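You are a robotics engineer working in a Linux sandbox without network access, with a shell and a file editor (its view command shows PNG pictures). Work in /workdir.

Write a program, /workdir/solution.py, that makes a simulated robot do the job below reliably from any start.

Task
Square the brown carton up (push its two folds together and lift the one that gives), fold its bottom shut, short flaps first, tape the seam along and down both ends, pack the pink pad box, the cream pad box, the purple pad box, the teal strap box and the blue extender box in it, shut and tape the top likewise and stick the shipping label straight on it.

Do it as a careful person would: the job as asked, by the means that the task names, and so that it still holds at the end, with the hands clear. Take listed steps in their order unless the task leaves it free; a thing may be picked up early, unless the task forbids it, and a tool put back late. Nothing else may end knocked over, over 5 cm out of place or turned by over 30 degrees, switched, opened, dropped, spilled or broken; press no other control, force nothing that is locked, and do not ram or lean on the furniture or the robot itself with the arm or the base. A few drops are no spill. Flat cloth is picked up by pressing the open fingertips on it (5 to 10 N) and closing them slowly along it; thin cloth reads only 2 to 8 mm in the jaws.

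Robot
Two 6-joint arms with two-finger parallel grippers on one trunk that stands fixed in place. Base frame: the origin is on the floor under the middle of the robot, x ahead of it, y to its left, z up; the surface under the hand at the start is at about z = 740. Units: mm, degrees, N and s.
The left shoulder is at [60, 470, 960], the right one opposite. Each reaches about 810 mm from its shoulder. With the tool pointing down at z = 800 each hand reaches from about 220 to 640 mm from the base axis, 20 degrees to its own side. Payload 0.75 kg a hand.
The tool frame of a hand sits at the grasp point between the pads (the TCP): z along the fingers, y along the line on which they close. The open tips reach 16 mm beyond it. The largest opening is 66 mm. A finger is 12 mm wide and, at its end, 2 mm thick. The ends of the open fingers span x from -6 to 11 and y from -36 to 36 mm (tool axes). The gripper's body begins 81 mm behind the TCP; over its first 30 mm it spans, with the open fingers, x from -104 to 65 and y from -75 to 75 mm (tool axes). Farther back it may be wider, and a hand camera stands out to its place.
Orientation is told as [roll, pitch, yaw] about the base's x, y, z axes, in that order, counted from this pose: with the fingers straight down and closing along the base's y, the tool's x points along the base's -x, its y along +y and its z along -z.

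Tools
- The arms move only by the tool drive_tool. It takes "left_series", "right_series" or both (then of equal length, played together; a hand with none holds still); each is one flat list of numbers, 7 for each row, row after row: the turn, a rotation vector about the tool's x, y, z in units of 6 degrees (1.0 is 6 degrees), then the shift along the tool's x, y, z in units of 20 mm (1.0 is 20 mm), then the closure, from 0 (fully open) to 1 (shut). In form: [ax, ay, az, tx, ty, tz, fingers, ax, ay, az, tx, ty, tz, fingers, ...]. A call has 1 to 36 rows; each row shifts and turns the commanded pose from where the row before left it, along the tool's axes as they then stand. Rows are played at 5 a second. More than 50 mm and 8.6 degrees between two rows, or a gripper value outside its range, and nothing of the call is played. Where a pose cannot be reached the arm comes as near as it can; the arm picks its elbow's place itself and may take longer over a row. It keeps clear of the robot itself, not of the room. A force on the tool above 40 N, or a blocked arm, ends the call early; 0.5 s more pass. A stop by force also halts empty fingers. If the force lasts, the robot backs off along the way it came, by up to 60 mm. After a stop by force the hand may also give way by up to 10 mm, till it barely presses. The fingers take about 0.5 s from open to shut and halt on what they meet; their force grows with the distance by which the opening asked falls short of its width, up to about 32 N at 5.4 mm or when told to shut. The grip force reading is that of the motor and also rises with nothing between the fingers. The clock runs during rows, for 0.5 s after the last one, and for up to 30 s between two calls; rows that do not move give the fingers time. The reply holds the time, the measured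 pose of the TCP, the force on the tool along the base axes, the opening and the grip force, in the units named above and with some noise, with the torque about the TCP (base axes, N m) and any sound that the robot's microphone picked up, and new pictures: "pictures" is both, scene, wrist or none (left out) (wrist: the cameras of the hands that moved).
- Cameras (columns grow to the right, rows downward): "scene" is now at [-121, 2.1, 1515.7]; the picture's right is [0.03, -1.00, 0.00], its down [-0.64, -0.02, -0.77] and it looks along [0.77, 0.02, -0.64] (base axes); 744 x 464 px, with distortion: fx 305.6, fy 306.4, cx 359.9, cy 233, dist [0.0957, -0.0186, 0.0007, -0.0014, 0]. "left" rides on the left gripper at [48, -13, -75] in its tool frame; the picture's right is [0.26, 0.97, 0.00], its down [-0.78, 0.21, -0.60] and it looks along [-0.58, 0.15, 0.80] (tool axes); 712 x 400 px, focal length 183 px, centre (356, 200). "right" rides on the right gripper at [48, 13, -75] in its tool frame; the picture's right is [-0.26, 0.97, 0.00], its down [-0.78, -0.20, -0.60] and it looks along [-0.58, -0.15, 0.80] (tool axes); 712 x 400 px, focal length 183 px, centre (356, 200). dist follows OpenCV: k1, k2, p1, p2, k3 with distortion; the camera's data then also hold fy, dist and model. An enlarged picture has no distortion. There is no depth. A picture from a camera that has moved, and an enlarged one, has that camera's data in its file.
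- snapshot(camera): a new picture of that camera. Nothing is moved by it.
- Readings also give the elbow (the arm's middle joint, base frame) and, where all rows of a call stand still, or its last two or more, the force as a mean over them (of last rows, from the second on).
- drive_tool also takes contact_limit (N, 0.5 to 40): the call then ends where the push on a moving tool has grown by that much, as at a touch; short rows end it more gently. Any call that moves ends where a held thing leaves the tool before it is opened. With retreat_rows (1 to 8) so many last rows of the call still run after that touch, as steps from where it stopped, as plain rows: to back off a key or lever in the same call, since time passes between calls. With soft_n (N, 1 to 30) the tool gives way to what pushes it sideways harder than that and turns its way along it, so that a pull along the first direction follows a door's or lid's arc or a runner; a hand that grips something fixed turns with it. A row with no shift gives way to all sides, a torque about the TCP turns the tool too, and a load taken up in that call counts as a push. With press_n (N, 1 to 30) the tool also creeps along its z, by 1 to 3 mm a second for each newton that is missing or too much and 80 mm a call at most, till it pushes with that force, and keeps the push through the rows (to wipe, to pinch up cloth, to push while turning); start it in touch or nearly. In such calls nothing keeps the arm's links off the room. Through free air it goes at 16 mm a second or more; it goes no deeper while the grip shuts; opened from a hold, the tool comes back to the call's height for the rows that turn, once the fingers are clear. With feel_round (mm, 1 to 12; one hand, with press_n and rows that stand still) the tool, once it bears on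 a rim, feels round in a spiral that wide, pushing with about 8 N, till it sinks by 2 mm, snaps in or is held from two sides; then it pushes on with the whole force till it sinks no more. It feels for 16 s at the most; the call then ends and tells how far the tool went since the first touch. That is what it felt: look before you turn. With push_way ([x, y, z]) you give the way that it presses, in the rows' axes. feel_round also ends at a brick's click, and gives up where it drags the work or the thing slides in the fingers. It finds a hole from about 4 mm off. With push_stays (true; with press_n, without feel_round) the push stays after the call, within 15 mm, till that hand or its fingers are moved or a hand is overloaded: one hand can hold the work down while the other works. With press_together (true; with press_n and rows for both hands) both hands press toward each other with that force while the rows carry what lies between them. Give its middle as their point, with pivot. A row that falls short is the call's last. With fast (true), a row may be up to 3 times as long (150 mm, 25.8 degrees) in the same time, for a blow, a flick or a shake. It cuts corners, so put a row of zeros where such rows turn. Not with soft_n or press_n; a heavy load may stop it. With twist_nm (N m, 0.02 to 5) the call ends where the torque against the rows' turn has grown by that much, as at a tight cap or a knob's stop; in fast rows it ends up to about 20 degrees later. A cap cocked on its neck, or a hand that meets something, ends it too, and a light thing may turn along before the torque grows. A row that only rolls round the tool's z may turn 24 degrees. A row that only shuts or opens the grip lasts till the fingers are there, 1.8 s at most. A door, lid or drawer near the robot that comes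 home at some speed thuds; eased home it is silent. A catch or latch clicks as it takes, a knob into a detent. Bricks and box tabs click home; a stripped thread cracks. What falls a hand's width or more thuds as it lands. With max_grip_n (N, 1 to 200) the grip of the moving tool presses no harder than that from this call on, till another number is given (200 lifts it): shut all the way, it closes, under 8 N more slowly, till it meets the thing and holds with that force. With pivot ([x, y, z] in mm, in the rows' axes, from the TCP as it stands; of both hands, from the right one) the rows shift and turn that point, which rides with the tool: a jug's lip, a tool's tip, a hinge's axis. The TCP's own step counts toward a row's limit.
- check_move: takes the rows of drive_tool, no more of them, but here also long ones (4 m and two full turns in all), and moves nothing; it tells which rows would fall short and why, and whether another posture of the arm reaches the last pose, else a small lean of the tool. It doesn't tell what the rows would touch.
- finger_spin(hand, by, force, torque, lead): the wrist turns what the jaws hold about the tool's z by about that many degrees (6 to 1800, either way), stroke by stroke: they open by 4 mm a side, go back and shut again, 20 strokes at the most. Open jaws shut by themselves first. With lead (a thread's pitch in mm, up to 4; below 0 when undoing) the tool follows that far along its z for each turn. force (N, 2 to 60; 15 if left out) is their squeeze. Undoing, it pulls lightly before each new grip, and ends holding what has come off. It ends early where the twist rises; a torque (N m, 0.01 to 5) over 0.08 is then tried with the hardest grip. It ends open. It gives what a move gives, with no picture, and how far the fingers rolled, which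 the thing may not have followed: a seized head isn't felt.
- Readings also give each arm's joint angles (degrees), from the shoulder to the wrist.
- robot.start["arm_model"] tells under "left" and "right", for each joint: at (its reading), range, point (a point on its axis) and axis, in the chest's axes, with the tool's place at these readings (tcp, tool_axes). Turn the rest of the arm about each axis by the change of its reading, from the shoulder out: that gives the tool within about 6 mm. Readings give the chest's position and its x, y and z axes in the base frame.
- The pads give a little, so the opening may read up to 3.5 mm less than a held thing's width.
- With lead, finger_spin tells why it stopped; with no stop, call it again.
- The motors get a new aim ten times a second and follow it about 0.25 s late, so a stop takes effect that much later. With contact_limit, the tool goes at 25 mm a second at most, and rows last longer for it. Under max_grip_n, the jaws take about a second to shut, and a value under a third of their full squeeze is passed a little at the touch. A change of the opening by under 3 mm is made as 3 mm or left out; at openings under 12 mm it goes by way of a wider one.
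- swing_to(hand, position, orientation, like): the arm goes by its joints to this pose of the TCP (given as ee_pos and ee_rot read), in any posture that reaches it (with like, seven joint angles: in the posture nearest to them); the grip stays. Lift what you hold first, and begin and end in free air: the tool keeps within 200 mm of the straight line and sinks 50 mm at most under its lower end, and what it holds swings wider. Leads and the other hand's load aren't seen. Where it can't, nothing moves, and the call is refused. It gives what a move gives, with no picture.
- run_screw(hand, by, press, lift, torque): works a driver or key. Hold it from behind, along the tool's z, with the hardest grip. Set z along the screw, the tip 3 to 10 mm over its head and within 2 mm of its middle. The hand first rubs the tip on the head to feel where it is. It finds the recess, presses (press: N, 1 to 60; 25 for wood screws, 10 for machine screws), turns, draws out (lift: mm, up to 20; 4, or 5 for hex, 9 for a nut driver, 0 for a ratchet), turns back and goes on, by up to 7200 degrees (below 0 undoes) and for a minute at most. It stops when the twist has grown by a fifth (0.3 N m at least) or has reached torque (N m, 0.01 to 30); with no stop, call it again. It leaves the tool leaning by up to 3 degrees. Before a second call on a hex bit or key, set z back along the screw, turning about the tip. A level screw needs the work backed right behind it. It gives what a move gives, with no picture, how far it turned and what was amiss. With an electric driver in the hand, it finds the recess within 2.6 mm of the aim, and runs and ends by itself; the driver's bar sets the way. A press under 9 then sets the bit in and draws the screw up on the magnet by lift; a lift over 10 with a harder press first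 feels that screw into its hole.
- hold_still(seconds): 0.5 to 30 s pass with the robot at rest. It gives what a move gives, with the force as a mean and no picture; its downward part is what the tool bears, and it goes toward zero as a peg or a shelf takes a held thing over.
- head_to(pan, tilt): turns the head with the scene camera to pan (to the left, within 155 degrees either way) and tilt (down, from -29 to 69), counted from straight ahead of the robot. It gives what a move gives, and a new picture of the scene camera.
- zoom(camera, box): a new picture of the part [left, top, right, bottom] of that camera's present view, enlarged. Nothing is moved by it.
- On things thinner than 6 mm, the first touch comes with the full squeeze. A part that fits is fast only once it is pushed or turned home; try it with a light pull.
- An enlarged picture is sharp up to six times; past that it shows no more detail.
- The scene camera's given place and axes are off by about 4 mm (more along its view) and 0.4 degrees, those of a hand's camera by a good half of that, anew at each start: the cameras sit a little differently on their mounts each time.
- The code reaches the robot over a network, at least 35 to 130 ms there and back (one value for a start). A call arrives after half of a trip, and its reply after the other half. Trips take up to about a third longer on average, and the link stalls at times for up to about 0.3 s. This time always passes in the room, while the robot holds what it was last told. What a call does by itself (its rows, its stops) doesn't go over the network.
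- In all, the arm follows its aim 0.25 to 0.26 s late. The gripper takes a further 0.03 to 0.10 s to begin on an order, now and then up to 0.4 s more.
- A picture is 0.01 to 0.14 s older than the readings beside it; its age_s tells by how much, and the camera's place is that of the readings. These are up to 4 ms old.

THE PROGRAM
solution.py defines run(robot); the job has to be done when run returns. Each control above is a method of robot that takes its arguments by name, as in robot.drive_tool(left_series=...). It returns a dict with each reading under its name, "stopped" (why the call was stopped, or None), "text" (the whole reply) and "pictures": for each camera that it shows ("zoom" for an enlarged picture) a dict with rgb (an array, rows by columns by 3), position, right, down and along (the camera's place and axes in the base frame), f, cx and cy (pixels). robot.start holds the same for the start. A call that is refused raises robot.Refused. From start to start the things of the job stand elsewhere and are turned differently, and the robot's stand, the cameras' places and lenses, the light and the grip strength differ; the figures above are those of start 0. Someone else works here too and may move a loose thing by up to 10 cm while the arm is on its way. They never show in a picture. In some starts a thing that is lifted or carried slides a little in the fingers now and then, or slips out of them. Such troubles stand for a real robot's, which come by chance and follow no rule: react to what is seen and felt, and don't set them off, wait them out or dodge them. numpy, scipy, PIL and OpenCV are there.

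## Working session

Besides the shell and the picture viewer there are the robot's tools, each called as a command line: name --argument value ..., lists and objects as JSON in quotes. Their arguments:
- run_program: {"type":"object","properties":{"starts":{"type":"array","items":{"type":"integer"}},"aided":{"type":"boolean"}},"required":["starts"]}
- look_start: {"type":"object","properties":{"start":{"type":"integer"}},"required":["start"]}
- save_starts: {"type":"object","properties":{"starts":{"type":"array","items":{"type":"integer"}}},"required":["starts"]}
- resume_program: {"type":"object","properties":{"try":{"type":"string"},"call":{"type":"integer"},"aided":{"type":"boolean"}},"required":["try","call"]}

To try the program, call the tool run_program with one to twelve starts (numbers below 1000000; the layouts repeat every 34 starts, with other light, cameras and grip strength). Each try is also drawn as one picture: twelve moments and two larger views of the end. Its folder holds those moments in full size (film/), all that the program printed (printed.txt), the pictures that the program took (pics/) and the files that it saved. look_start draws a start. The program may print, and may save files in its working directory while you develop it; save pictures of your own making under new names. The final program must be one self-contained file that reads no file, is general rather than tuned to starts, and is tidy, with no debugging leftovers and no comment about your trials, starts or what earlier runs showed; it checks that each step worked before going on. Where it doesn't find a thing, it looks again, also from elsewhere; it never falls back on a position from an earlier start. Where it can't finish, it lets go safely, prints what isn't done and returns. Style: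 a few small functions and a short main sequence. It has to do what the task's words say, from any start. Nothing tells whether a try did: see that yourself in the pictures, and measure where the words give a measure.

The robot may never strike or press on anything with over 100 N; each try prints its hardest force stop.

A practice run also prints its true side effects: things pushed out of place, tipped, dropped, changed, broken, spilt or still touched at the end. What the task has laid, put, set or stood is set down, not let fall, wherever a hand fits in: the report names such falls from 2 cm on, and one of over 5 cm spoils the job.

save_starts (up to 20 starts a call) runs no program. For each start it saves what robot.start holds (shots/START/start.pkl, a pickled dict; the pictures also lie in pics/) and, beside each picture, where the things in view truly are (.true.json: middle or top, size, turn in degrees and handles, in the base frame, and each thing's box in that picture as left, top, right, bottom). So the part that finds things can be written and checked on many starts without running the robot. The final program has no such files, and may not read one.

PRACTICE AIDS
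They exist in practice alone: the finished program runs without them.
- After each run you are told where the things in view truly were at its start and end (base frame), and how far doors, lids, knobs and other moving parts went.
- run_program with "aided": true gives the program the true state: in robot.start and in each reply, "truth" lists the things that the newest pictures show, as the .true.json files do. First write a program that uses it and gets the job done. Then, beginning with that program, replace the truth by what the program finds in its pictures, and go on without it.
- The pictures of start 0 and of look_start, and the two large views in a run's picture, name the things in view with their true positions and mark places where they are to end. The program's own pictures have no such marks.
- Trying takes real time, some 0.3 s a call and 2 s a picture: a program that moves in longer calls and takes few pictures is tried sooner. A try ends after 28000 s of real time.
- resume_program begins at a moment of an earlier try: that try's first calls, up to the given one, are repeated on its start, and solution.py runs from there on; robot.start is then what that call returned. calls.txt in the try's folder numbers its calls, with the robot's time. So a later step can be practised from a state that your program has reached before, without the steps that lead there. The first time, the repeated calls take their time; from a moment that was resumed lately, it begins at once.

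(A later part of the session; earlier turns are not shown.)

run_program --starts '[162,163,164,165,166,167,168,169,170,171,172,173]' --aided false

```text
start 162: the program ran to its end; ended at 1207 s after 859 calls; force stops 0; side effects: none; picture: runs/112_start162/film.png
truly, at the start (base frame, mm): brown carton middle [424.0, -155.0, 742.0], turned -84.0 degrees; pink pad box middle [515.0, 223.0, 767.0], turned 2.0 degrees; brown carton inside top [379.0, -159.0, 828.0], turned -84.0 degrees; cream pad box middle [370.0, 223.0, 767.0], turned -3.0 degrees; purple pad box middle [560.0, 137.0, 767.0], turned 0.0 degrees; teal strap box middle [437.0, 137.0, 764.0], turned 3.0 degrees; blue extender box middle [325.0, 137.0, 764.0], turned -4.0 degrees; shipping label middle [672.0, -327.0, 815.0], turned -71.0 degrees; goods board middle [445.0, 180.0, 744.0], turned -90.0 degrees; brown carton left bottom flap middle [331.0, -129.0, 749.0], turned to 0.0 degrees (shut 90.0, open 0.0); brown carton left wall middle [420.0, -120.0, 749.0], turned to 2.0 degrees (shut 90.0, open 0.0); brown carton front bottom flap middle [330.0, -164.0, 742.0], turned to 0.0 degrees (shut 90.0, open 0.0); brown carton left top flap middle [509.0, -110.0, 749.0], turned to 0.0 degrees (shut 90.0, open 0.0); brown carton front top flap middle [517.0, -145.0, 742.0], turned to 0.0 degrees (shut 90.0, open 0.0); brown carton back bottom flap middle [348.0, -333.0, 752.0], turned to 0.0 degrees (shut 90.0, open 0.0); brown carton back wall middle [441.0, -324.0, 752.0], turned to 178.0 degrees (shut 90.0, open 0.0)
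truly, at the end (base frame, mm): brown carton middle [487.0, -183.0, 792.0], turned -75.0 degrees; shipping label middle [363.0, -213.0, 845.0], turned 14.0 degrees; brown carton back top flap middle [360.0, -211.0, 843.0], turned to 90.1 degrees (shut 90.0, open 0.0); brown carton right top flap middle [425.0, -278.0, 839.0], turned to 89.9 degrees (shut 90.0, open 0.0); brown carton back wall middle [318.0, -222.0, 792.0], turned to 88.0 degrees (shut 90.0, open 0.0); brown carton right wall middle [434.0, -321.0, 792.0], turned to 92.0 degrees (shut 90.0, open 0.0); brown carton front top flap middle [446.0, -195.0, 843.0], turned to 90.2 degrees (shut 90.0, open 0.0); brown carton left top flap middle [381.0, -127.0, 839.0], turned to 89.9 degrees (shut 90.0, open 0.0)
truly, parts that move: brown carton left bottom flap turns from 90 (shut) to 0 (open) degrees: 0 at the start, 0 to 99.7 on the way, 89.7 at the end; brown carton left wall turns from 90 (shut) to 0 (open) degrees: 2 at the start, 2 to 135 on the way, 92 at the end; brown carton front bottom flap turns from 90 (shut) to 0 (open) degrees: 0 at the start, 0 to 90.3 on the way, 90 at the end; brown carton left top flap turns from 90 (shut) to 0 (open) degrees: 0 at the start, -1.9 to 98 on the way, 89.9 at the end; brown carton front top flap turns from 90 (shut) to 0 (open) degrees: 0 at the start, 0 to 90.3 on the way, 90.2 at the end; brown carton back bottom flap turns from 90 (shut) to 0 (open) degrees: 0 at the start, -1.2 to 90.3 on the way, 90 at the end; brown carton back wall turns from 90 (shut) to 0 (open) degrees: 178 at the start, 45 to 178 on the way, 88 at the end; brown carton right bottom flap turns from 90 (shut) to 0 (open) degrees: -0 at the start, -0 to 102.1 on the way, 89.7 at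 the end

start 163: the program ran to its end; ended at 1273 s after 879 calls; force stops 0; side effects: none; picture: runs/112_start163/film.png
truly, at the start (base frame, mm): pink pad box middle [562.0, 152.0, 767.0], turned -2.0 degrees; brown carton inside top [426.0, -123.0, 828.0], turned -100.0 degrees; cream pad box middle [418.0, 161.0, 767.0], turned -7.0 degrees; purple pad box middle [602.0, 63.0, 767.0], turned -4.0 degrees; teal strap box middle [479.0, 71.0, 764.0], turned -1.0 degrees; blue extender box middle [368.0, 78.0, 764.0], turned -8.0 degrees; shipping label middle [685.0, -367.0, 815.0], turned -98.0 degrees; goods board middle [490.0, 113.0, 744.0], turned -94.0 degrees; brown carton front bottom flap middle [377.0, -115.0, 742.0], turned to 0.0 degrees (shut 90.0, open 0.0); brown carton left bottom flap middle [387.0, -81.0, 749.0], turned to 0.0 degrees (shut 90.0, open 0.0); brown carton back bottom flap middle [348.0, -282.0, 752.0], turned to 0.0 degrees (shut 90.0, open 0.0); brown carton left wall middle [476.0, -97.0, 749.0], turned to 2.0 degrees (shut 90.0, open 0.0); brown carton back wall middle [440.0, -299.0, 752.0], turned to 178.0 degrees (shut 90.0, open 0.0); brown carton left top flap middle [564.0, -112.0, 749.0], turned to 0.0 degrees (shut 90.0, open 0.0); brown carton front top flap middle [562.0, -148.0, 742.0], turned to 0.0 degrees (shut 90.0, open 0.0); brown carton back top flap middle [532.0, -315.0, 752.0], turned to 0.0 degrees (shut 90.0, open 0.0)
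truly, at the end (base frame, mm): brown carton middle [459.0, -207.0, 792.0], turned -74.0 degrees; shipping label middle [331.0, -238.0, 845.0], turned 15.0 degrees; brown carton back top flap middle [331.0, -236.0, 843.0], turned to 90.0 degrees (shut 90.0, open 0.0); brown carton right top flap middle [397.0, -303.0, 839.0], turned to 89.9 degrees (shut 90.0, open 0.0); brown carton back wall middle [290.0, -248.0, 792.0], turned to 88.0 degrees (shut 90.0, open 0.0); brown carton right wall middle [407.0, -345.0, 792.0], turned to 92.0 degrees (shut 90.0, open 0.0); brown carton front top flap middle [417.0, -219.0, 843.0], turned to 90.1 degrees (shut 90.0, open 0.0); brown carton left top flap middle [352.0, -152.0, 839.0], turned to 89.9 degrees (shut 90.0, open 0.0); brown carton left wall middle [341.0, -110.0, 792.0], turned to 92.0 degrees (shut 90.0, open 0.0)
truly, parts that move: brown carton front bottom flap turns from 90 (shut) to 0 (open) degrees: 0 at the start, 0 to 90.3 on the way, 90 at the end; brown carton left bottom flap turns from 90 (shut) to 0 (open) degrees: 0 at the start, 0 to 94 on the way, 89.7 at the end; brown carton back bottom flap turns from 90 (shut) to 0 (open) degrees: 0 at the start, 0 to 90.3 on the way, 90 at the end; brown carton left wall turns from 90 (shut) to 0 (open) degrees: 2 at the start, 2 to 135 on the way, 92 at the end; brown carton back wall turns from 90 (shut) to 0 (open) degrees: 178 at the start, 45 to 178 on the way, 88 at the end; brown carton left top flap turns from 90 (shut) to 0 (open) degrees: 0 at the start, 0 to 97.5 on the way, 89.9 at the end; brown carton front top flap turns from 90 (shut) to 0 (open) degrees: 0 at the start, 0 to 90.3 on the way, 90.1 at the end; brown carton back top flap turns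 from 90 (shut) to 0 (open) degrees: 0 at the start, -2 to 90.3 on the way, 90 at the end

start 164: the program ran to its end; ended at 1704 s after 1181 calls; force stops 2, the hardest at 40 N; side effects: none; picture: runs/112_start164/film.png
truly, at the start (base frame, mm): brown carton middle [420.0, 35.0, 742.0], turned -90.0 degrees; pink pad box middle [515.0, 373.0, 767.0], turned 2.0 degrees; brown carton inside top [375.0, 35.0, 828.0], turned -90.0 degrees; cream pad box middle [370.0, 373.0, 767.0], turned -3.0 degrees; purple pad box middle [560.0, 287.0, 767.0], turned 0.0 degrees; teal strap box middle [437.0, 287.0, 764.0], turned 3.0 degrees; blue extender box middle [325.0, 287.0, 764.0], turned -4.0 degrees; shipping label middle [654.0, -175.0, 815.0], turned -90.0 degrees; brown carton front bottom flap middle [326.0, 35.0, 742.0], turned to 0.0 degrees (shut 90.0, open 0.0); brown carton left bottom flap middle [330.0, 70.0, 749.0], turned to 0.0 degrees (shut 90.0, open 0.0); brown carton back bottom flap middle [326.0, -135.0, 752.0], turned to 0.0 degrees (shut 90.0, open 0.0); brown carton left wall middle [420.0, 70.0, 749.0], turned to 2.0 degrees (shut 90.0, open 0.0); brown carton back wall middle [420.0, -135.0, 752.0], turned to 178.0 degrees (shut 90.0, open 0.0); brown carton front top flap middle [514.0, 35.0, 742.0], turned to 0.0 degrees (shut 90.0, open 0.0); brown carton left top flap middle [510.0, 70.0, 749.0], turned to 0.0 degrees (shut 90.0, open 0.0); brown carton back top flap middle [514.0, -135.0, 752.0], turned to 0.0 degrees (shut 90.0, open 0.0)
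truly, at the end (base frame, mm): brown carton middle [470.0, -147.0, 792.0], turned -65.0 degrees; shipping label middle [351.0, -198.0, 845.0], turned 25.0 degrees; brown carton back top flap middle [349.0, -197.0, 843.0], turned to 90.0 degrees (shut 90.0, open 0.0); brown carton right top flap middle [425.0, -252.0, 839.0], turned to 89.9 degrees (shut 90.0, open 0.0); brown carton back wall middle [310.0, -216.0, 792.0], turned to 88.1 degrees (shut 90.0, open 0.0); brown carton right wall middle [442.0, -292.0, 792.0], turned to 91.9 degrees (shut 90.0, open 0.0); brown carton front top flap middle [431.0, -166.0, 843.0], turned to 90.1 degrees (shut 90.0, open 0.0); brown carton left top flap middle [355.0, -111.0, 839.0], turned to 89.8 degrees (shut 90.0, open 0.0); red tape gun middle [442.0, -352.0, 769.0], turned 8.0 degrees; goods board middle [445.0, 330.0, 744.0], turned -90.0 degrees
truly, parts that move: brown carton front bottom flap turns from 90 (shut) to 0 (open) degrees: 0 at the start, 0 to 90.3 on the way, 90 at the end; brown carton left bottom flap turns from 90 (shut) to 0 (open) degrees: 0 at the start, 0 to 95.2 on the way, 89.7 at the end; brown carton back bottom flap turns from 90 (shut) to 0 (open) degrees: 0 at the start, 0 to 90.3 on the way, 90 at the end; brown carton left wall turns from 90 (shut) to 0 (open) degrees: 2 at the start, 2 to 135 on the way, 91.9 at the end; brown carton back wall turns from 90 (shut) to 0 (open) degrees: 178 at the start, 45 to 178 on the way, 88.1 at the end; brown carton front top flap turns from 90 (shut) to 0 (open) degrees: 0 at the start, 0 to 90.3 on the way, 90.1 at the end; brown carton left top flap turns from 90 (shut) to 0 (open) degrees: 0 at the start, -1.7 to 95.4 on the way, 89.8 at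 the end; brown carton back top flap turns from 90 (shut) to 0 (open) degrees: 0 at the start, 0 to 90.3 on the way, 90 at the end
square_up: the carton has not opened
square_up: the carton has not opened
close: the tape does not stick all along

start 165: the program ran to its end; ended at 1201 s after 860 calls; force stops 0; side effects: none; picture: runs/112_start165/film.png
truly, at the start (base frame, mm): pink pad box middle [513.0, 255.0, 767.0], turned 3.0 degrees; brown carton inside top [429.0, -87.0, 828.0], turned -87.0 degrees; cream pad box middle [368.0, 252.0, 767.0], turned -2.0 degrees; purple pad box middle [559.0, 170.0, 767.0], turned 1.0 degrees; teal strap box middle [436.0, 168.0, 764.0], turned 4.0 degrees; blue extender box middle [324.0, 165.0, 764.0], turned -3.0 degrees; shipping label middle [683.0, -275.0, 815.0], turned -98.0 degrees; brown carton left bottom flap middle [381.0, -55.0, 749.0], turned to 0.0 degrees (shut 90.0, open 0.0); brown carton front bottom flap middle [380.0, -90.0, 742.0], turned to 0.0 degrees (shut 90.0, open 0.0); brown carton back bottom flap middle [390.0, -260.0, 752.0], turned to 0.0 degrees (shut 90.0, open 0.0); brown carton left wall middle [471.0, -50.0, 749.0], turned to 2.0 degrees (shut 90.0, open 0.0); brown carton back wall middle [483.0, -254.0, 752.0], turned to 178.0 degrees (shut 90.0, open 0.0); goods board middle [444.0, 211.0, 744.0], turned -89.0 degrees; brown carton left top flap middle [561.0, -44.0, 749.0], turned to 0.0 degrees (shut 90.0, open 0.0); brown carton front top flap middle [567.0, -79.0, 742.0], turned to 0.0 degrees (shut 90.0, open 0.0); brown carton back top flap middle [577.0, -249.0, 752.0], turned to 0.0 degrees (shut 90.0, open 0.0)
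truly, at the end (base frame, mm): brown carton middle [482.0, -194.0, 792.0], turned -74.0 degrees; shipping label middle [355.0, -225.0, 845.0], turned 15.0 degrees; brown carton back top flap middle [355.0, -223.0, 843.0], turned to 90.0 degrees (shut 90.0, open 0.0); brown carton right top flap middle [420.0, -290.0, 839.0], turned to 89.9 degrees (shut 90.0, open 0.0); brown carton back wall middle [313.0, -235.0, 792.0], turned to 88.0 degrees (shut 90.0, open 0.0); brown carton right wall middle [430.0, -332.0, 792.0], turned to 92.0 degrees (shut 90.0, open 0.0); brown carton front top flap middle [440.0, -206.0, 843.0], turned to 90.2 degrees (shut 90.0, open 0.0); brown carton left top flap middle [375.0, -139.0, 839.0], turned to 89.9 degrees (shut 90.0, open 0.0); red tape gun middle [454.0, -490.0, 769.0], turned 0.0 degrees
truly, parts that move: brown carton left bottom flap turns from 90 (shut) to 0 (open) degrees: 0 at the start, 0 to 97.4 on the way, 89.7 at the end; brown carton front bottom flap turns from 90 (shut) to 0 (open) degrees: 0 at the start, 0 to 90.3 on the way, 90 at the end; brown carton back bottom flap turns from 90 (shut) to 0 (open) degrees: 0 at the start, 0 to 90.3 on the way, 90 at the end; brown carton left wall turns from 90 (shut) to 0 (open) degrees: 2 at the start, 2 to 135 on the way, 92 at the end; brown carton back wall turns from 90 (shut) to 0 (open) degrees: 178 at the start, 45 to 178 on the way, 88 at the end; brown carton left top flap turns from 90 (shut) to 0 (open) degrees: 0 at the start, -1.5 to 95 on the way, 89.9 at the end; brown carton front top flap turns from 90 (shut) to 0 (open) degrees: 0 at the start, -1.3 to 90.3 on the way, 90.2 at the end; brown carton back top flap turns from 90 (shut) to 0 (open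) degrees: 0 at the start, -0.8 to 90.3 on the way, 90 at the end

start 166: the program ran to its end; ended at 1283 s after 910 calls; force stops 0; side effects: none; picture: runs/112_start166/film.png
truly, at the start (base frame, mm): brown carton middle [409.0, -88.0, 742.0], turned -95.0 degrees; pink pad box middle [515.0, 283.0, 767.0], turned 5.0 degrees; brown carton inside top [365.0, -84.0, 828.0], turned -95.0 degrees; cream pad box middle [370.0, 277.0, 767.0], turned 0.0 degrees; purple pad box middle [564.0, 199.0, 767.0], turned 3.0 degrees; teal strap box middle [441.0, 194.0, 764.0], turned 6.0 degrees; blue extender box middle [329.0, 189.0, 764.0], turned -1.0 degrees; shipping label middle [714.0, -300.0, 815.0], turned -65.0 degrees; brown carton front bottom flap middle [316.0, -80.0, 742.0], turned to 0.0 degrees (shut 90.0, open 0.0); brown carton left bottom flap middle [322.0, -46.0, 749.0], turned to 0.0 degrees (shut 90.0, open 0.0); brown carton left wall middle [412.0, -53.0, 749.0], turned to 2.0 degrees (shut 90.0, open 0.0); brown carton back bottom flap middle [301.0, -249.0, 752.0], turned to 0.0 degrees (shut 90.0, open 0.0); brown carton back wall middle [394.0, -258.0, 752.0], turned to 178.0 degrees (shut 90.0, open 0.0); goods board middle [447.0, 237.0, 744.0], turned -87.0 degrees; brown carton left top flap middle [502.0, -61.0, 749.0], turned to 0.0 degrees (shut 90.0, open 0.0); brown carton front top flap middle [503.0, -96.0, 742.0], turned to 0.0 degrees (shut 90.0, open 0.0)
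truly, at the end (base frame, mm): brown carton middle [485.0, -170.0, 792.0], turned -73.0 degrees; shipping label middle [359.0, -202.0, 845.0], turned 15.0 degrees; brown carton back top flap middle [359.0, -201.0, 843.0], turned to 90.0 degrees (shut 90.0, open 0.0); brown carton right top flap middle [425.0, -267.0, 839.0], turned to 89.9 degrees (shut 90.0, open 0.0); brown carton back wall middle [317.0, -214.0, 792.0], turned to 88.1 degrees (shut 90.0, open 0.0); brown carton right wall middle [436.0, -309.0, 792.0], turned to 91.9 degrees (shut 90.0, open 0.0); brown carton front top flap middle [444.0, -182.0, 843.0], turned to 90.1 degrees (shut 90.0, open 0.0); brown carton left top flap middle [377.0, -117.0, 839.0], turned to 89.9 degrees (shut 90.0, open 0.0); red tape gun middle [445.0, -481.0, 769.0], turned 5.0 degrees
truly, parts that move: brown carton front bottom flap turns from 90 (shut) to 0 (open) degrees: 0 at the start, 0 to 90.3 on the way, 90 at the end; brown carton left bottom flap turns from 90 (shut) to 0 (open) degrees: 0 at the start, 0 to 101.1 on the way, 89.7 at the end; brown carton left wall turns from 90 (shut) to 0 (open) degrees: 2 at the start, 2 to 135 on the way, 91.9 at the end; brown carton back bottom flap turns from 90 (shut) to 0 (open) degrees: 0 at the start, 0 to 90.3 on the way, 90 at the end; brown carton back wall turns from 90 (shut) to 0 (open) degrees: 178 at the start, 45 to 178 on the way, 88.1 at the end; brown carton left top flap turns from 90 (shut) to 0 (open) degrees: 0 at the start, -1.4 to 100.2 on the way, 89.9 at the end; brown carton front top flap turns from 90 (shut) to 0 (open) degrees: 0 at the start, -0.3 to 90.3 on the way, 90.1 at the end; brown carton back top flap turns from 90 (shut) to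 0 (open) degrees: 0 at the start, -0.7 to 90.3 on the way, 90 at the end
pack: a move was cut short: stopped in row 5 (left hand): the held thing left the tool; the commanded pose is now the measured one

start 167: the program ran to its end; ended at 2251 s after 1666 calls; force stops 5, the hardest at 40 N; side effects: none; picture: runs/112_start167/film.png
truly, at the start (base frame, mm): brown carton middle [423.0, -13.0, 742.0], turned -83.0 degrees; pink pad box middle [515.0, 273.0, 767.0], turned 2.0 degrees; brown carton inside top [379.0, -19.0, 828.0], turned -83.0 degrees; cream pad box middle [370.0, 273.0, 767.0], turned -3.0 degrees; purple pad box middle [560.0, 187.0, 767.0], turned 0.0 degrees; teal strap box middle [437.0, 187.0, 764.0], turned 3.0 degrees; blue extender box middle [325.0, 187.0, 764.0], turned -4.0 degrees; shipping label middle [695.0, -305.0, 815.0], turned -86.0 degrees; goods board middle [445.0, 230.0, 744.0], turned -90.0 degrees; brown carton front bottom flap middle [330.0, -25.0, 742.0], turned to 0.0 degrees (shut 90.0, open 0.0); brown carton left bottom flap middle [330.0, 11.0, 749.0], turned to 0.0 degrees (shut 90.0, open 0.0); brown carton back bottom flap middle [351.0, -193.0, 752.0], turned to 0.0 degrees (shut 90.0, open 0.0); brown carton left wall middle [419.0, 22.0, 749.0], turned to 2.0 degrees (shut 90.0, open 0.0); brown carton left top flap middle [508.0, 33.0, 749.0], turned to 0.0 degrees (shut 90.0, open 0.0); brown carton back wall middle [444.0, -182.0, 752.0], turned to 178.0 degrees (shut 90.0, open 0.0); brown carton front top flap middle [517.0, -2.0, 742.0], turned to 0.0 degrees (shut 90.0, open 0.0)
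truly, at the end (base frame, mm): brown carton middle [448.0, -119.0, 792.0], turned -69.0 degrees; blue extender box middle [297.0, -87.0, 801.0], turned 21.0 degrees; shipping label middle [695.0, -305.0, 815.0], turned -86.0 degrees; brown carton back top flap middle [317.0, -169.0, 870.0], turned to 52.2 degrees (shut 90.0, open 0.0); brown carton right top flap middle [396.0, -223.0, 841.0], turned to 87.8 degrees (shut 90.0, open 0.0); brown carton back wall middle [285.0, -181.0, 792.0], turned to 89.6 degrees (shut 90.0, open 0.0); brown carton right wall middle [411.0, -264.0, 792.0], turned to 90.4 degrees (shut 90.0, open 0.0); brown carton front top flap middle [416.0, -132.0, 869.0], turned to 52.3 degrees (shut 90.0, open 0.0); brown carton left top flap middle [338.0, -77.0, 841.0], turned to 87.8 degrees (shut 90.0, open 0.0); brown carton right bottom flap middle [396.0, -223.0, 745.0], turned to 89.7 degrees (shut 90.0, open 0.0); red tape gun middle [450.0, -572.0, 767.0], turned 67.0 degrees
truly, parts that move: brown carton front bottom flap turns from 90 (shut) to 0 (open) degrees: 0 at the start, 0 to 90.3 on the way, 90 at the end; brown carton left bottom flap turns from 90 (shut) to 0 (open) degrees: 0 at the start, 0 to 98.2 on the way, 89.7 at the end; brown carton back bottom flap turns from 90 (shut) to 0 (open) degrees: 0 at the start, 0 to 90.3 on the way, 90 at the end; brown carton left wall turns from 90 (shut) to 0 (open) degrees: 2 at the start, 2 to 135 on the way, 90.4 at the end; brown carton left top flap turns from 90 (shut) to 0 (open) degrees: 0 at the start, -1.8 to 93.9 on the way, 87.8 at the end; brown carton back wall turns from 90 (shut) to 0 (open) degrees: 178 at the start, 45 to 178 on the way, 89.6 at the end; brown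 carton front top flap turns from 90 (shut) to 0 (open) degrees: 0 at the start, -19.8 to 90.3 on the way, 52.3 at the end; brown carton right bottom flap turns from 90 (shut) to 0 (open) degrees: -0 at the start, -0 to 98.4 on the way, 89.7 at the end
close: the tape does not stick all along
close: a move was cut short: stopped in row 12 (right hand): the force on the tool passed its limit at 40 N (the readings are from after the stop); the commanded pose is now the measured one
tape_seam: a move was cut short: stopped in row 5 (right hand): the held thing left the tool; the commanded pose is now the measured one
close: a move was cut short: stopped in row 8 (right hand): the held thing left the tool; the commanded pose is now the measured one
tape_seam: a move was cut short: stopped in row 1 (right hand): the held thing left the tool; the commanded pose is now the measured one
tape_seam: a move was cut short: stopped in row 2 (right hand): the force on the tool passed its limit at 40 N (the readings are from after the stop); the commanded pose is now the measured one
tape_seam: the tape gun was not found
close: tape_seam did not work
tape_seam: the tape gun was not found
tape_seam: the tape gun was not found
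tape_seam: the tape gun was not found
close: tape_seam did not work
tape_seam: the tape gun was not found
tape_seam: the tape gun was not found
tape_seam: the tape gun was not found
close: tape_seam did not work
tape_seam: the tape gun was not found
tape_seam: the tape gun was not found
tape_seam: the tape gun was not found
close: tape_seam did not work
tape_seam: the tape gun was not found
tape_seam: the tape gun was not found
tape_seam: the tape gun was not found
close: tape_seam did not work
tape_seam: the tape gun was not found
tape_seam: the tape gun was not found
tape_seam: the tape gun was not found
close: tape_seam did not work
Stopped, as close did not work. Not done: close top, stick_label, press_label, return_gun

start 168: the program ran to its end; ended at 2039 s after 1496 calls; force stops 0; side effects: none; picture: runs/112_start168/film.png
truly, at the start (base frame, mm): pink pad box middle [515.0, 173.0, 767.0], turned 2.0 degrees; brown carton inside top [392.0, -140.0, 828.0], turned -114.0 degrees; cream pad box middle [370.0, 173.0, 767.0], turned -3.0 degrees; purple pad box middle [560.0, 87.0, 767.0], turned 0.0 degrees; teal strap box middle [437.0, 87.0, 764.0], turned 3.0 degrees; blue extender box middle [325.0, 87.0, 764.0], turned -4.0 degrees; shipping label middle [698.0, -383.0, 815.0], turned -75.0 degrees; brown carton left bottom flap middle [365.0, -90.0, 749.0], turned to 0.0 degrees (shut 90.0, open 0.0); brown carton front bottom flap middle [347.0, -120.0, 742.0], turned to 0.0 degrees (shut 90.0, open 0.0); brown carton back bottom flap middle [277.0, -275.0, 752.0], turned to 0.0 degrees (shut 90.0, open 0.0); brown carton left wall middle [447.0, -127.0, 749.0], turned to 2.0 degrees (shut 90.0, open 0.0); goods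 board middle [445.0, 130.0, 744.0], turned -90.0 degrees; brown carton back wall middle [362.0, -313.0, 752.0], turned to 178.0 degrees (shut 90.0, open 0.0); brown carton left top flap middle [529.0, -164.0, 749.0], turned to 0.0 degrees (shut 90.0, open 0.0); brown carton front top flap middle [518.0, -197.0, 742.0], turned to 0.0 degrees (shut 90.0, open 0.0); brown carton back top flap middle [448.0, -352.0, 752.0], turned to 0.0 degrees (shut 90.0, open 0.0)
truly, at the end (base frame, mm): brown carton middle [463.0, -185.0, 792.0], turned -78.0 degrees; teal strap box middle [392.0, -231.0, 799.0], turned 12.0 degrees; blue extender box middle [383.0, -175.0, 800.0], turned 11.0 degrees; shipping label middle [698.0, -383.0, 815.0], turned -75.0 degrees; brown carton back top flap middle [326.0, -213.0, 869.0], turned to 52.2 degrees (shut 90.0, open 0.0); brown carton right top flap middle [395.0, -279.0, 841.0], turned to 88.0 degrees (shut 90.0, open 0.0); brown carton back wall middle [293.0, -220.0, 792.0], turned to 89.4 degrees (shut 90.0, open 0.0); brown carton right wall middle [404.0, -322.0, 792.0], turned to 90.6 degrees (shut 90.0, open 0.0); brown carton front top flap middle [430.0, -192.0, 869.0], turned to 52.4 degrees (shut 90.0, open 0.0); brown carton left top flap middle [361.0, -126.0, 841.0], turned to 88.0 degrees (shut 90.0, open 0.0); red tape gun middle [379.0, -638.0, 767.0], turned 101.0 degrees
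truly, parts that move: brown carton left bottom flap turns from 90 (shut) to 0 (open) degrees: 0 at the start, 0 to 90 on the way, 89.7 at the end; brown carton front bottom flap turns from 90 (shut) to 0 (open) degrees: 0 at the start, 0 to 90.3 on the way, 90 at the end; brown carton back bottom flap turns from 90 (shut) to 0 (open) degrees: 0 at the start, 0 to 90.3 on the way, 90 at the end; brown carton left wall turns from 90 (shut) to 0 (open) degrees: 2 at the start, 2 to 135 on the way, 90.6 at the end; brown carton back wall turns from 90 (shut) to 0 (open) degrees: 178 at the start, 45 to 178 on the way, 89.4 at the end; brown carton left top flap turns from 90 (shut) to 0 (open) degrees: 0 at the start, -0.4 to 93 on the way, 88 at the end; brown carton front top flap turns from 90 (shut) to 0 (open) degrees: 0 at the start, -0.7 to 90.3 on the way, 52.4 at the end; brown carton back top flap turns from 90 (shut) to 0 (open) degrees: 0 at the start, -0.2 to 90.3 on the way, 52.2 at the end
tape_seam: a move was cut short: stopped (right hand): the held thing left the tool; the commanded pose is now the measured one
tape_seam: the tape gun was not found
tape_seam: the tape gun was not found
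close: tape_seam did not work
tape_seam: the tape gun was not found
tape_seam: the tape gun was not found
tape_seam: the tape gun was not found
close: tape_seam did not work
tape_seam: the tape gun was not found
tape_seam: the tape gun was not found
tape_seam: the tape gun was not found
close: tape_seam did not work
tape_seam: the tape gun was not found
tape_seam: the tape gun was not found
tape_seam: the tape gun was not found
close: tape_seam did not work
tape_seam: the tape gun was not found
tape_seam: the tape gun was not found
tape_seam: the tape gun was not found
close: tape_seam did not work
tape_seam: the tape gun was not found
tape_seam: the tape gun was not found
tape_seam: the tape gun was not found
close: tape_seam did not work
tape_seam: the tape gun was not found
tape_seam: the tape gun was not found
tape_seam: the tape gun was not found
close: tape_seam did not work
tape_seam: the tape gun was not found
tape_seam: the tape gun was not found
tape_seam: the tape gun was not found
close: tape_seam did not work
Stopped, as close did not work. Not done: close top, stick_label, press_label, return_gun

start 169: the program ran to its end; ended at 1251 s after 880 calls; force stops 0; side effects: none; picture: runs/112_start169/film.png
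truly, at the start (base frame, mm): pink pad box middle [466.0, 74.0, 767.0], turned -166.0 degrees; brown carton inside top [425.0, -115.0, 828.0], turned -90.0 degrees; cream pad box middle [608.0, 104.0, 767.0], turned -171.0 degrees; purple pad box middle [405.0, 149.0, 767.0], turned -168.0 degrees; teal strap box middle [525.0, 175.0, 764.0], turned -165.0 degrees; blue extender box middle [635.0, 198.0, 764.0], turned -172.0 degrees; shipping label middle [704.0, -325.0, 815.0], turned -90.0 degrees; brown carton left bottom flap middle [380.0, -80.0, 749.0], turned to 0.0 degrees (shut 90.0, open 0.0); brown carton front bottom flap middle [376.0, -115.0, 742.0], turned to 0.0 degrees (shut 90.0, open 0.0); brown carton back bottom flap middle [376.0, -285.0, 752.0], turned to 0.0 degrees (shut 90.0, open 0.0); brown carton left wall middle [470.0, -80.0, 749.0], turned to 2.0 degrees (shut 90.0, open 0.0); goods board middle [526.0, 131.0, 744.0], turned 102.0 degrees; brown carton back wall middle [470.0, -285.0, 752.0], turned to 178.0 degrees (shut 90.0, open 0.0); brown carton left top flap middle [560.0, -80.0, 749.0], turned to 0.0 degrees (shut 90.0, open 0.0); brown carton front top flap middle [564.0, -115.0, 742.0], turned to 0.0 degrees (shut 90.0, open 0.0); brown carton back top flap middle [564.0, -285.0, 752.0], turned to 0.0 degrees (shut 90.0, open 0.0)
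truly, at the end (base frame, mm): brown carton middle [477.0, -178.0, 792.0], turned -72.0 degrees; shipping label middle [350.0, -211.0, 845.0], turned 17.0 degrees; brown carton back top flap middle [351.0, -212.0, 843.0], turned to 90.0 degrees (shut 90.0, open 0.0); brown carton right top flap middle [419.0, -276.0, 839.0], turned to 89.9 degrees (shut 90.0, open 0.0); brown carton back wall middle [310.0, -226.0, 792.0], turned to 88.1 degrees (shut 90.0, open 0.0); brown carton right wall middle [431.0, -318.0, 792.0], turned to 91.9 degrees (shut 90.0, open 0.0); brown carton front top flap middle [436.0, -191.0, 843.0], turned to 90.1 degrees (shut 90.0, open 0.0); brown carton left top flap middle [368.0, -127.0, 839.0], turned to 89.9 degrees (shut 90.0, open 0.0)
truly, parts that move: brown carton left bottom flap turns from 90 (shut) to 0 (open) degrees: 0 at the start, 0 to 96.7 on the way, 89.7 at the end; brown carton front bottom flap turns from 90 (shut) to 0 (open) degrees: 0 at the start, 0 to 90.3 on the way, 90 at the end; brown carton back bottom flap turns from 90 (shut) to 0 (open) degrees: 0 at the start, 0 to 90.3 on the way, 90 at the end; brown carton left wall turns from 90 (shut) to 0 (open) degrees: 2 at the start, 2 to 135 on the way, 91.9 at the end; brown carton back wall turns from 90 (shut) to 0 (open) degrees: 178 at the start, 45 to 178 on the way, 88.1 at the end; brown carton left top flap turns from 90 (shut) to 0 (open) degrees: 0 at the start, -2.1 to 96.6 on the way, 89.9 at the end; brown carton front top flap turns from 90 (shut) to 0 (open) degrees: 0 at the start, -0.5 to 90.3 on the way, 90.1 at the end; brown carton back top flap turns from 90 (shut) to 0 (open) degrees: 0 at the start, -0.5 to 90.3 on the way, 90 at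 the end

start 170: the program ran to its end; ended at 1330 s after 932 calls; force stops 0; side effects: none; picture: runs/112_start170/film.png
truly, at the start (base frame, mm): pink pad box middle [533.0, 261.0, 767.0], turned -9.0 degrees; brown carton inside top [379.0, -34.0, 828.0], turned -111.0 degrees; cream pad box middle [391.0, 290.0, 767.0], turned -14.0 degrees; purple pad box middle [560.0, 168.0, 767.0], turned -11.0 degrees; teal strap box middle [440.0, 192.0, 764.0], turned -8.0 degrees; blue extender box middle [330.0, 214.0, 764.0], turned -15.0 degrees; shipping label middle [717.0, -228.0, 815.0], turned -115.0 degrees; brown carton left bottom flap middle [349.0, 15.0, 749.0], turned to 0.0 degrees (shut 90.0, open 0.0); brown carton front bottom flap middle [333.0, -17.0, 742.0], turned to 0.0 degrees (shut 90.0, open 0.0); brown carton left wall middle [433.0, -17.0, 749.0], turned to 2.0 degrees (shut 90.0, open 0.0); brown carton back bottom flap middle [273.0, -176.0, 752.0], turned to 0.0 degrees (shut 90.0, open 0.0); brown carton back wall middle [360.0, -209.0, 752.0], turned to 178.0 degrees (shut 90.0, open 0.0); brown carton left top flap middle [517.0, -49.0, 749.0], turned to 0.0 degrees (shut 90.0, open 0.0); brown carton front top flap middle [508.0, -84.0, 742.0], turned to 0.0 degrees (shut 90.0, open 0.0); goods board middle [456.0, 233.0, 744.0], turned -101.0 degrees; brown carton back top flap middle [448.0, -242.0, 752.0], turned to 0.0 degrees (shut 90.0, open 0.0)
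truly, at the end (base frame, mm): brown carton middle [483.0, -193.0, 792.0], turned -71.0 degrees; shipping label middle [357.0, -231.0, 845.0], turned 18.0 degrees; brown carton back top flap middle [357.0, -229.0, 843.0], turned to 89.9 degrees (shut 90.0, open 0.0); brown carton right top flap middle [426.0, -292.0, 839.0], turned to 89.8 degrees (shut 90.0, open 0.0); brown carton back wall middle [316.0, -243.0, 792.0], turned to 88.0 degrees (shut 90.0, open 0.0); brown carton right wall middle [438.0, -334.0, 792.0], turned to 92.0 degrees (shut 90.0, open 0.0); brown carton front top flap middle [442.0, -207.0, 843.0], turned to 90.1 degrees (shut 90.0, open 0.0); brown carton left top flap middle [373.0, -144.0, 839.0], turned to 89.8 degrees (shut 90.0, open 0.0); red tape gun middle [476.0, -442.0, 769.0], turned -11.0 degrees
truly, parts that move: brown carton left bottom flap turns from 90 (shut) to 0 (open) degrees: 0 at the start, 0 to 96 on the way, 89.7 at the end; brown carton front bottom flap turns from 90 (shut) to 0 (open) degrees: 0 at the start, 0 to 90.3 on the way, 90 at the end; brown carton left wall turns from 90 (shut) to 0 (open) degrees: 2 at the start, 2 to 135 on the way, 92 at the end; brown carton back bottom flap turns from 90 (shut) to 0 (open) degrees: 0 at the start, 0 to 90.3 on the way, 90 at the end; brown carton back wall turns from 90 (shut) to 0 (open) degrees: 178 at the start, 45 to 178 on the way, 88 at the end; brown carton left top flap turns from 90 (shut) to 0 (open) degrees: 0 at the start, -1.5 to 97.3 on the way, 89.8 at the end; brown carton front top flap turns from 90 (shut) to 0 (open) degrees: 0 at the start, -1.2 to 90.3 on the way, 90.1 at the end; brown carton back top flap turns from 90 (shut) to 0 (open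) degrees: 0 at the start, -0.7 to 90.3 on the way, 89.9 at the end
pack: the teal is not seen in its place

start 171: the program ran to its end; ended at 1857 s after 1332 calls; force stops 23, the hardest at 63 N; side effects: none; picture: runs/112_start171/film.png
truly, at the start (base frame, mm): brown carton middle [406.0, 25.0, 742.0], turned -87.0 degrees; pink pad box middle [510.0, 335.0, 767.0], turned 0.0 degrees; brown carton inside top [361.0, 23.0, 828.0], turned -87.0 degrees; cream pad box middle [365.0, 339.0, 767.0], turned -5.0 degrees; purple pad box middle [553.0, 247.0, 767.0], turned -2.0 degrees; teal strap box middle [430.0, 251.0, 764.0], turned 1.0 degrees; blue extender box middle [318.0, 254.0, 764.0], turned -6.0 degrees; shipping label middle [678.0, -259.0, 815.0], turned -103.0 degrees; goods board middle [439.0, 294.0, 744.0], turned -92.0 degrees; brown carton front bottom flap middle [312.0, 20.0, 742.0], turned to 0.0 degrees (shut 90.0, open 0.0); brown carton back bottom flap middle [322.0, -150.0, 752.0], turned to 0.0 degrees (shut 90.0, open 0.0); brown carton left bottom flap middle [314.0, 55.0, 749.0], turned to 0.0 degrees (shut 90.0, open 0.0); brown carton back wall middle [415.0, -144.0, 752.0], turned to 178.0 degrees (shut 90.0, open 0.0); brown carton left wall middle [404.0, 60.0, 749.0], turned to 2.0 degrees (shut 90.0, open 0.0); brown carton front top flap middle [499.0, 31.0, 742.0], turned to 0.0 degrees (shut 90.0, open 0.0); brown carton back top flap middle [509.0, -139.0, 752.0], turned to 0.0 degrees (shut 90.0, open 0.0)
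truly, at the end (base frame, mm): brown carton middle [457.0, -168.0, 792.0], turned -76.0 degrees; teal strap box middle [385.0, -216.0, 799.0], turned 13.0 degrees; shipping label middle [678.0, -259.0, 815.0], turned -103.0 degrees; brown carton back top flap middle [321.0, -195.0, 869.0], turned to 52.9 degrees (shut 90.0, open 0.0); brown carton right top flap middle [392.0, -261.0, 840.0], turned to 88.8 degrees (shut 90.0, open 0.0); brown carton right wall middle [400.0, -304.0, 792.0], turned to 91.7 degrees (shut 90.0, open 0.0); brown carton back wall middle [287.0, -203.0, 792.0], turned to 88.3 degrees (shut 90.0, open 0.0); brown carton front top flap middle [424.0, -176.0, 869.0], turned to 52.9 degrees (shut 90.0, open 0.0); brown carton left top flap middle [352.0, -109.0, 840.0], turned to 88.8 degrees (shut 90.0, open 0.0); goods board middle [439.0, 294.0, 744.0], turned -92.0 degrees; red tape gun middle [390.0, -625.0, 769.0], turned 26.0 degrees
truly, parts that move: brown carton front bottom flap turns from 90 (shut) to 0 (open) degrees: 0 at the start, 0 to 90.3 on the way, 90 at the end; brown carton back bottom flap turns from 90 (shut) to 0 (open) degrees: 0 at the start, 0 to 90.3 on the way, 90 at the end; brown carton left bottom flap turns from 90 (shut) to 0 (open) degrees: 0 at the start, 0 to 99.2 on the way, 89.7 at the end; brown carton back wall turns from 90 (shut) to 0 (open) degrees: 178 at the start, 45 to 178 on the way, 88.3 at the end; brown carton left wall turns from 90 (shut) to 0 (open) degrees: 2 at the start, 2 to 135 on the way, 91.7 at the end; brown carton front top flap turns from 90 (shut) to 0 (open) degrees: 0 at the start, -0.1 to 90.3 on the way, 52.9 at the end; brown carton back top flap turns from 90 (shut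) to 0 (open) degrees: 0 at the start, -0.7 to 90.3 on the way, 52.9 at the end; brown carton right bottom flap turns from 90 (shut) to 0 (open) degrees: -0 at the start, -0 to 101.8 on the way, 89.7 at the end
 commanded pose is now the measured one
close: tape_seam did not work
tape_seam: a move was cut short: stopped (right hand): the force on the tool passed its limit at 46 N (the readings are from after the stop); the commanded pose is now the measured one
tape_seam: a move was cut short: stopped (right hand): the force on the tool passed its limit at 46 N (the readings are from after the stop); the commanded pose is now the measured one
tape_seam: a move was cut short: stopped (right hand): the force on the tool passed its limit at 47 N (the readings are from after the stop); the commanded pose is now the measured one
close: tape_seam did not work
tape_seam: a move was cut short: stopped (right hand): the force on the tool passed its limit at 47 N (the readings are from after the stop); the commanded pose is now the measured one
tape_seam: a move was cut short: stopped (right hand): the force on the tool passed its limit at 47 N (the readings are from after the stop); the commanded pose is now the measured one
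tape_seam: a move was cut short: stopped (right hand): the force on the tool passed its limit at 47 N (the readings are from after the stop); the commanded pose is now the measured one
close: tape_seam did not work
tape_seam: a move was cut short: stopped (right hand): the force on the tool passed its limit at 63 N (the readings are from after the stop); the commanded pose is now the measured one
tape_seam: a move was cut short: stopped (right hand): the force on the tool passed its limit at 62 N (the readings are from after the stop); the commanded pose is now the measured one
tape_seam: a move was cut short: stopped (right hand): the force on the tool passed its limit at 46 N (the readings are from after the stop); the commanded pose is now the measured one
close: tape_seam did not work
tape_seam: a move was cut short: stopped (right hand): the force on the tool passed its limit at 48 N (the readings are from after the stop); the commanded pose is now the measured one
tape_seam: a move was cut short: stopped (right hand): the force on the tool passed its limit at 48 N (the readings are from after the stop); the commanded pose is now the measured one
tape_seam: a move was cut short: stopped (right hand): the force on the tool passed its limit at 44 N (the readings are from after the stop); the commanded pose is now the measured one
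close: tape_seam did not work
Stopped, as close did not work. Not done: close top, stick_label, press_label, return_gun

start 172: the program ran to its end; ended at 1259 s after 862 calls; force stops 0; side effects: none; picture: runs/112_start172/film.png
truly, at the start (base frame, mm): pink pad box middle [493.0, 170.0, 767.0], turned 2.0 degrees; brown carton inside top [354.0, -146.0, 828.0], turned -100.0 degrees; cream pad box middle [348.0, 169.0, 767.0], turned -3.0 degrees; purple pad box middle [538.0, 84.0, 767.0], turned 0.0 degrees; teal strap box middle [415.0, 83.0, 764.0], turned 3.0 degrees; blue extender box middle [303.0, 83.0, 764.0], turned -4.0 degrees; shipping label middle [582.0, -370.0, 815.0], turned -97.0 degrees; brown carton back wall middle [368.0, -321.0, 752.0], turned to 178.0 degrees (shut 90.0, open 0.0); brown carton back top flap middle [460.0, -338.0, 752.0], turned to 0.0 degrees (shut 90.0, open 0.0); brown carton back bottom flap middle [276.0, -304.0, 752.0], turned to 0.0 degrees (shut 90.0, open 0.0); brown carton front top flap middle [491.0, -171.0, 742.0], turned to 0.0 degrees (shut 90.0, open 0.0); brown carton left wall middle [405.0, -119.0, 749.0], turned to 2.0 degrees (shut 90.0, open 0.0); brown carton left top flap middle [493.0, -135.0, 749.0], turned to 0.0 degrees (shut 90.0, open 0.0); brown carton front bottom flap middle [306.0, -137.0, 742.0], turned to 0.0 degrees (shut 90.0, open 0.0); label feeder middle [608.0, -373.0, 777.0], turned -97.0 degrees; brown carton left bottom flap middle [316.0, -103.0, 749.0], turned to 0.0 degrees (shut 90.0, open 0.0)
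truly, at the end (base frame, mm): brown carton middle [412.0, -227.0, 792.0], turned -82.0 degrees; shipping label middle [280.0, -240.0, 845.0], turned 8.0 degrees; brown carton right top flap middle [337.0, -316.0, 839.0], turned to 89.9 degrees (shut 90.0, open 0.0); brown carton back top flap middle [283.0, -243.0, 843.0], turned to 90.0 degrees (shut 90.0, open 0.0); brown carton right wall middle [343.0, -359.0, 792.0], turned to 90.8 degrees (shut 90.0, open 0.0); brown carton front top flap middle [369.0, -233.0, 843.0], turned to 90.2 degrees (shut 90.0, open 0.0); brown carton back wall middle [240.0, -248.0, 792.0], turned to 89.2 degrees (shut 90.0, open 0.0); brown carton left top flap middle [314.0, -160.0, 839.0], turned to 89.9 degrees (shut 90.0, open 0.0); red tape gun middle [369.0, -603.0, 769.0], turned 3.0 degrees; brown carton left wall middle [309.0, -117.0, 792.0], turned to 90.8 degrees (shut 90.0, open 0.0)
truly, parts that move: brown carton back wall turns from 90 (shut) to 0 (open) degrees: 178 at the start, 45 to 178 on the way, 89.2 at the end; brown carton back top flap turns from 90 (shut) to 0 (open) degrees: 0 at the start, -1.4 to 90.3 on the way, 90 at the end; brown carton back bottom flap turns from 90 (shut) to 0 (open) degrees: 0 at the start, 0 to 90.3 on the way, 90 at the end; brown carton front top flap turns from 90 (shut) to 0 (open) degrees: 0 at the start, -0.6 to 90.3 on the way, 90.2 at the end; brown carton left wall turns from 90 (shut) to 0 (open) degrees: 2 at the start, 2 to 135 on the way, 90.8 at the end; brown carton left top flap turns from 90 (shut) to 0 (open) degrees: 0 at the start, -0.6 to 90 on the way, 89.9 at the end; brown carton front bottom flap turns from 90 (shut) to 0 (open) degrees: 0 at the start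, -0.1 to 90.3 on the way, 90 at the end; brown carton left bottom flap turns from 90 (shut) to 0 (open) degrees: 0 at the start, 0 to 90 on the way, 89.7 at the end
pack: the pink is not seen in its place

start 173: the program ran to its end; ended at 1493 s after 1027 calls; force stops 0; side effects: none; picture: runs/112_start173/film.png
truly, at the start (base frame, mm): pink pad box middle [565.0, 223.0, 767.0], turned 2.0 degrees; brown carton inside top [430.0, -92.0, 828.0], turned -83.0 degrees; cream pad box middle [420.0, 223.0, 767.0], turned -3.0 degrees; purple pad box middle [610.0, 137.0, 767.0], turned 0.0 degrees; teal strap box middle [487.0, 137.0, 764.0], turned 3.0 degrees; blue extender box middle [375.0, 137.0, 764.0], turned -4.0 degrees; shipping label middle [683.0, -334.0, 815.0], turned -95.0 degrees; brown carton left bottom flap middle [380.0, -63.0, 749.0], turned to 0.0 degrees (shut 90.0, open 0.0); brown carton front bottom flap middle [381.0, -98.0, 742.0], turned to 0.0 degrees (shut 90.0, open 0.0); brown carton left wall middle [470.0, -51.0, 749.0], turned to 2.0 degrees (shut 90.0, open 0.0); brown carton back bottom flap middle [403.0, -267.0, 752.0], turned to 0.0 degrees (shut 90.0, open 0.0); brown carton back wall middle [496.0, -255.0, 752.0], turned to 178.0 degrees (shut 90.0, open 0.0); goods board middle [495.0, 180.0, 744.0], turned -90.0 degrees; brown carton left top flap middle [559.0, -40.0, 749.0], turned to 0.0 degrees (shut 90.0, open 0.0); brown carton front top flap middle [567.0, -74.0, 742.0], turned to 0.0 degrees (shut 90.0, open 0.0); brown carton back top flap middle [589.0, -242.0, 752.0], turned to 0.0 degrees (shut 90.0, open 0.0)
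truly, at the end (base frame, mm): brown carton middle [483.0, -199.0, 792.0], turned -74.0 degrees; shipping label middle [355.0, -229.0, 845.0], turned 14.0 degrees; brown carton back top flap middle [356.0, -228.0, 843.0], turned to 90.1 degrees (shut 90.0, open 0.0); brown carton right top flap middle [421.0, -294.0, 839.0], turned to 89.9 degrees (shut 90.0, open 0.0); brown carton back wall middle [314.0, -239.0, 792.0], turned to 88.0 degrees (shut 90.0, open 0.0); brown carton right wall middle [431.0, -337.0, 792.0], turned to 92.0 degrees (shut 90.0, open 0.0); brown carton front top flap middle [441.0, -210.0, 843.0], turned to 90.1 degrees (shut 90.0, open 0.0); brown carton left top flap middle [376.0, -144.0, 839.0], turned to 89.9 degrees (shut 90.0, open 0.0)
truly, parts that move: brown carton left bottom flap turns from 90 (shut) to 0 (open) degrees: 0 at the start, 0 to 95.3 on the way, 89.7 at the end; brown carton front bottom flap turns from 90 (shut) to 0 (open) degrees: 0 at the start, 0 to 90.3 on the way, 90 at the end; brown carton left wall turns from 90 (shut) to 0 (open) degrees: 2 at the start, 2 to 135 on the way, 92 at the end; brown carton back bottom flap turns from 90 (shut) to 0 (open) degrees: 0 at the start, -0.1 to 90.3 on the way, 90 at the end; brown carton back wall turns from 90 (shut) to 0 (open) degrees: 178 at the start, 45 to 178 on the way, 88 at the end; brown carton left top flap turns from 90 (shut) to 0 (open) degrees: 0 at the start, -1.2 to 96.3 on the way, 89.9 at the end; brown carton front top flap turns from 90 (shut) to 0 (open) degrees: 0 at the start, -0.2 to 90.3 on the way, 90.1 at the end; brown carton back top flap turns from 90 (shut) to 0 (open) degrees: 0 at the start, -0.9 to 90.3 on the way, 90.1 at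 the end
close: the tape does not stick all along
```

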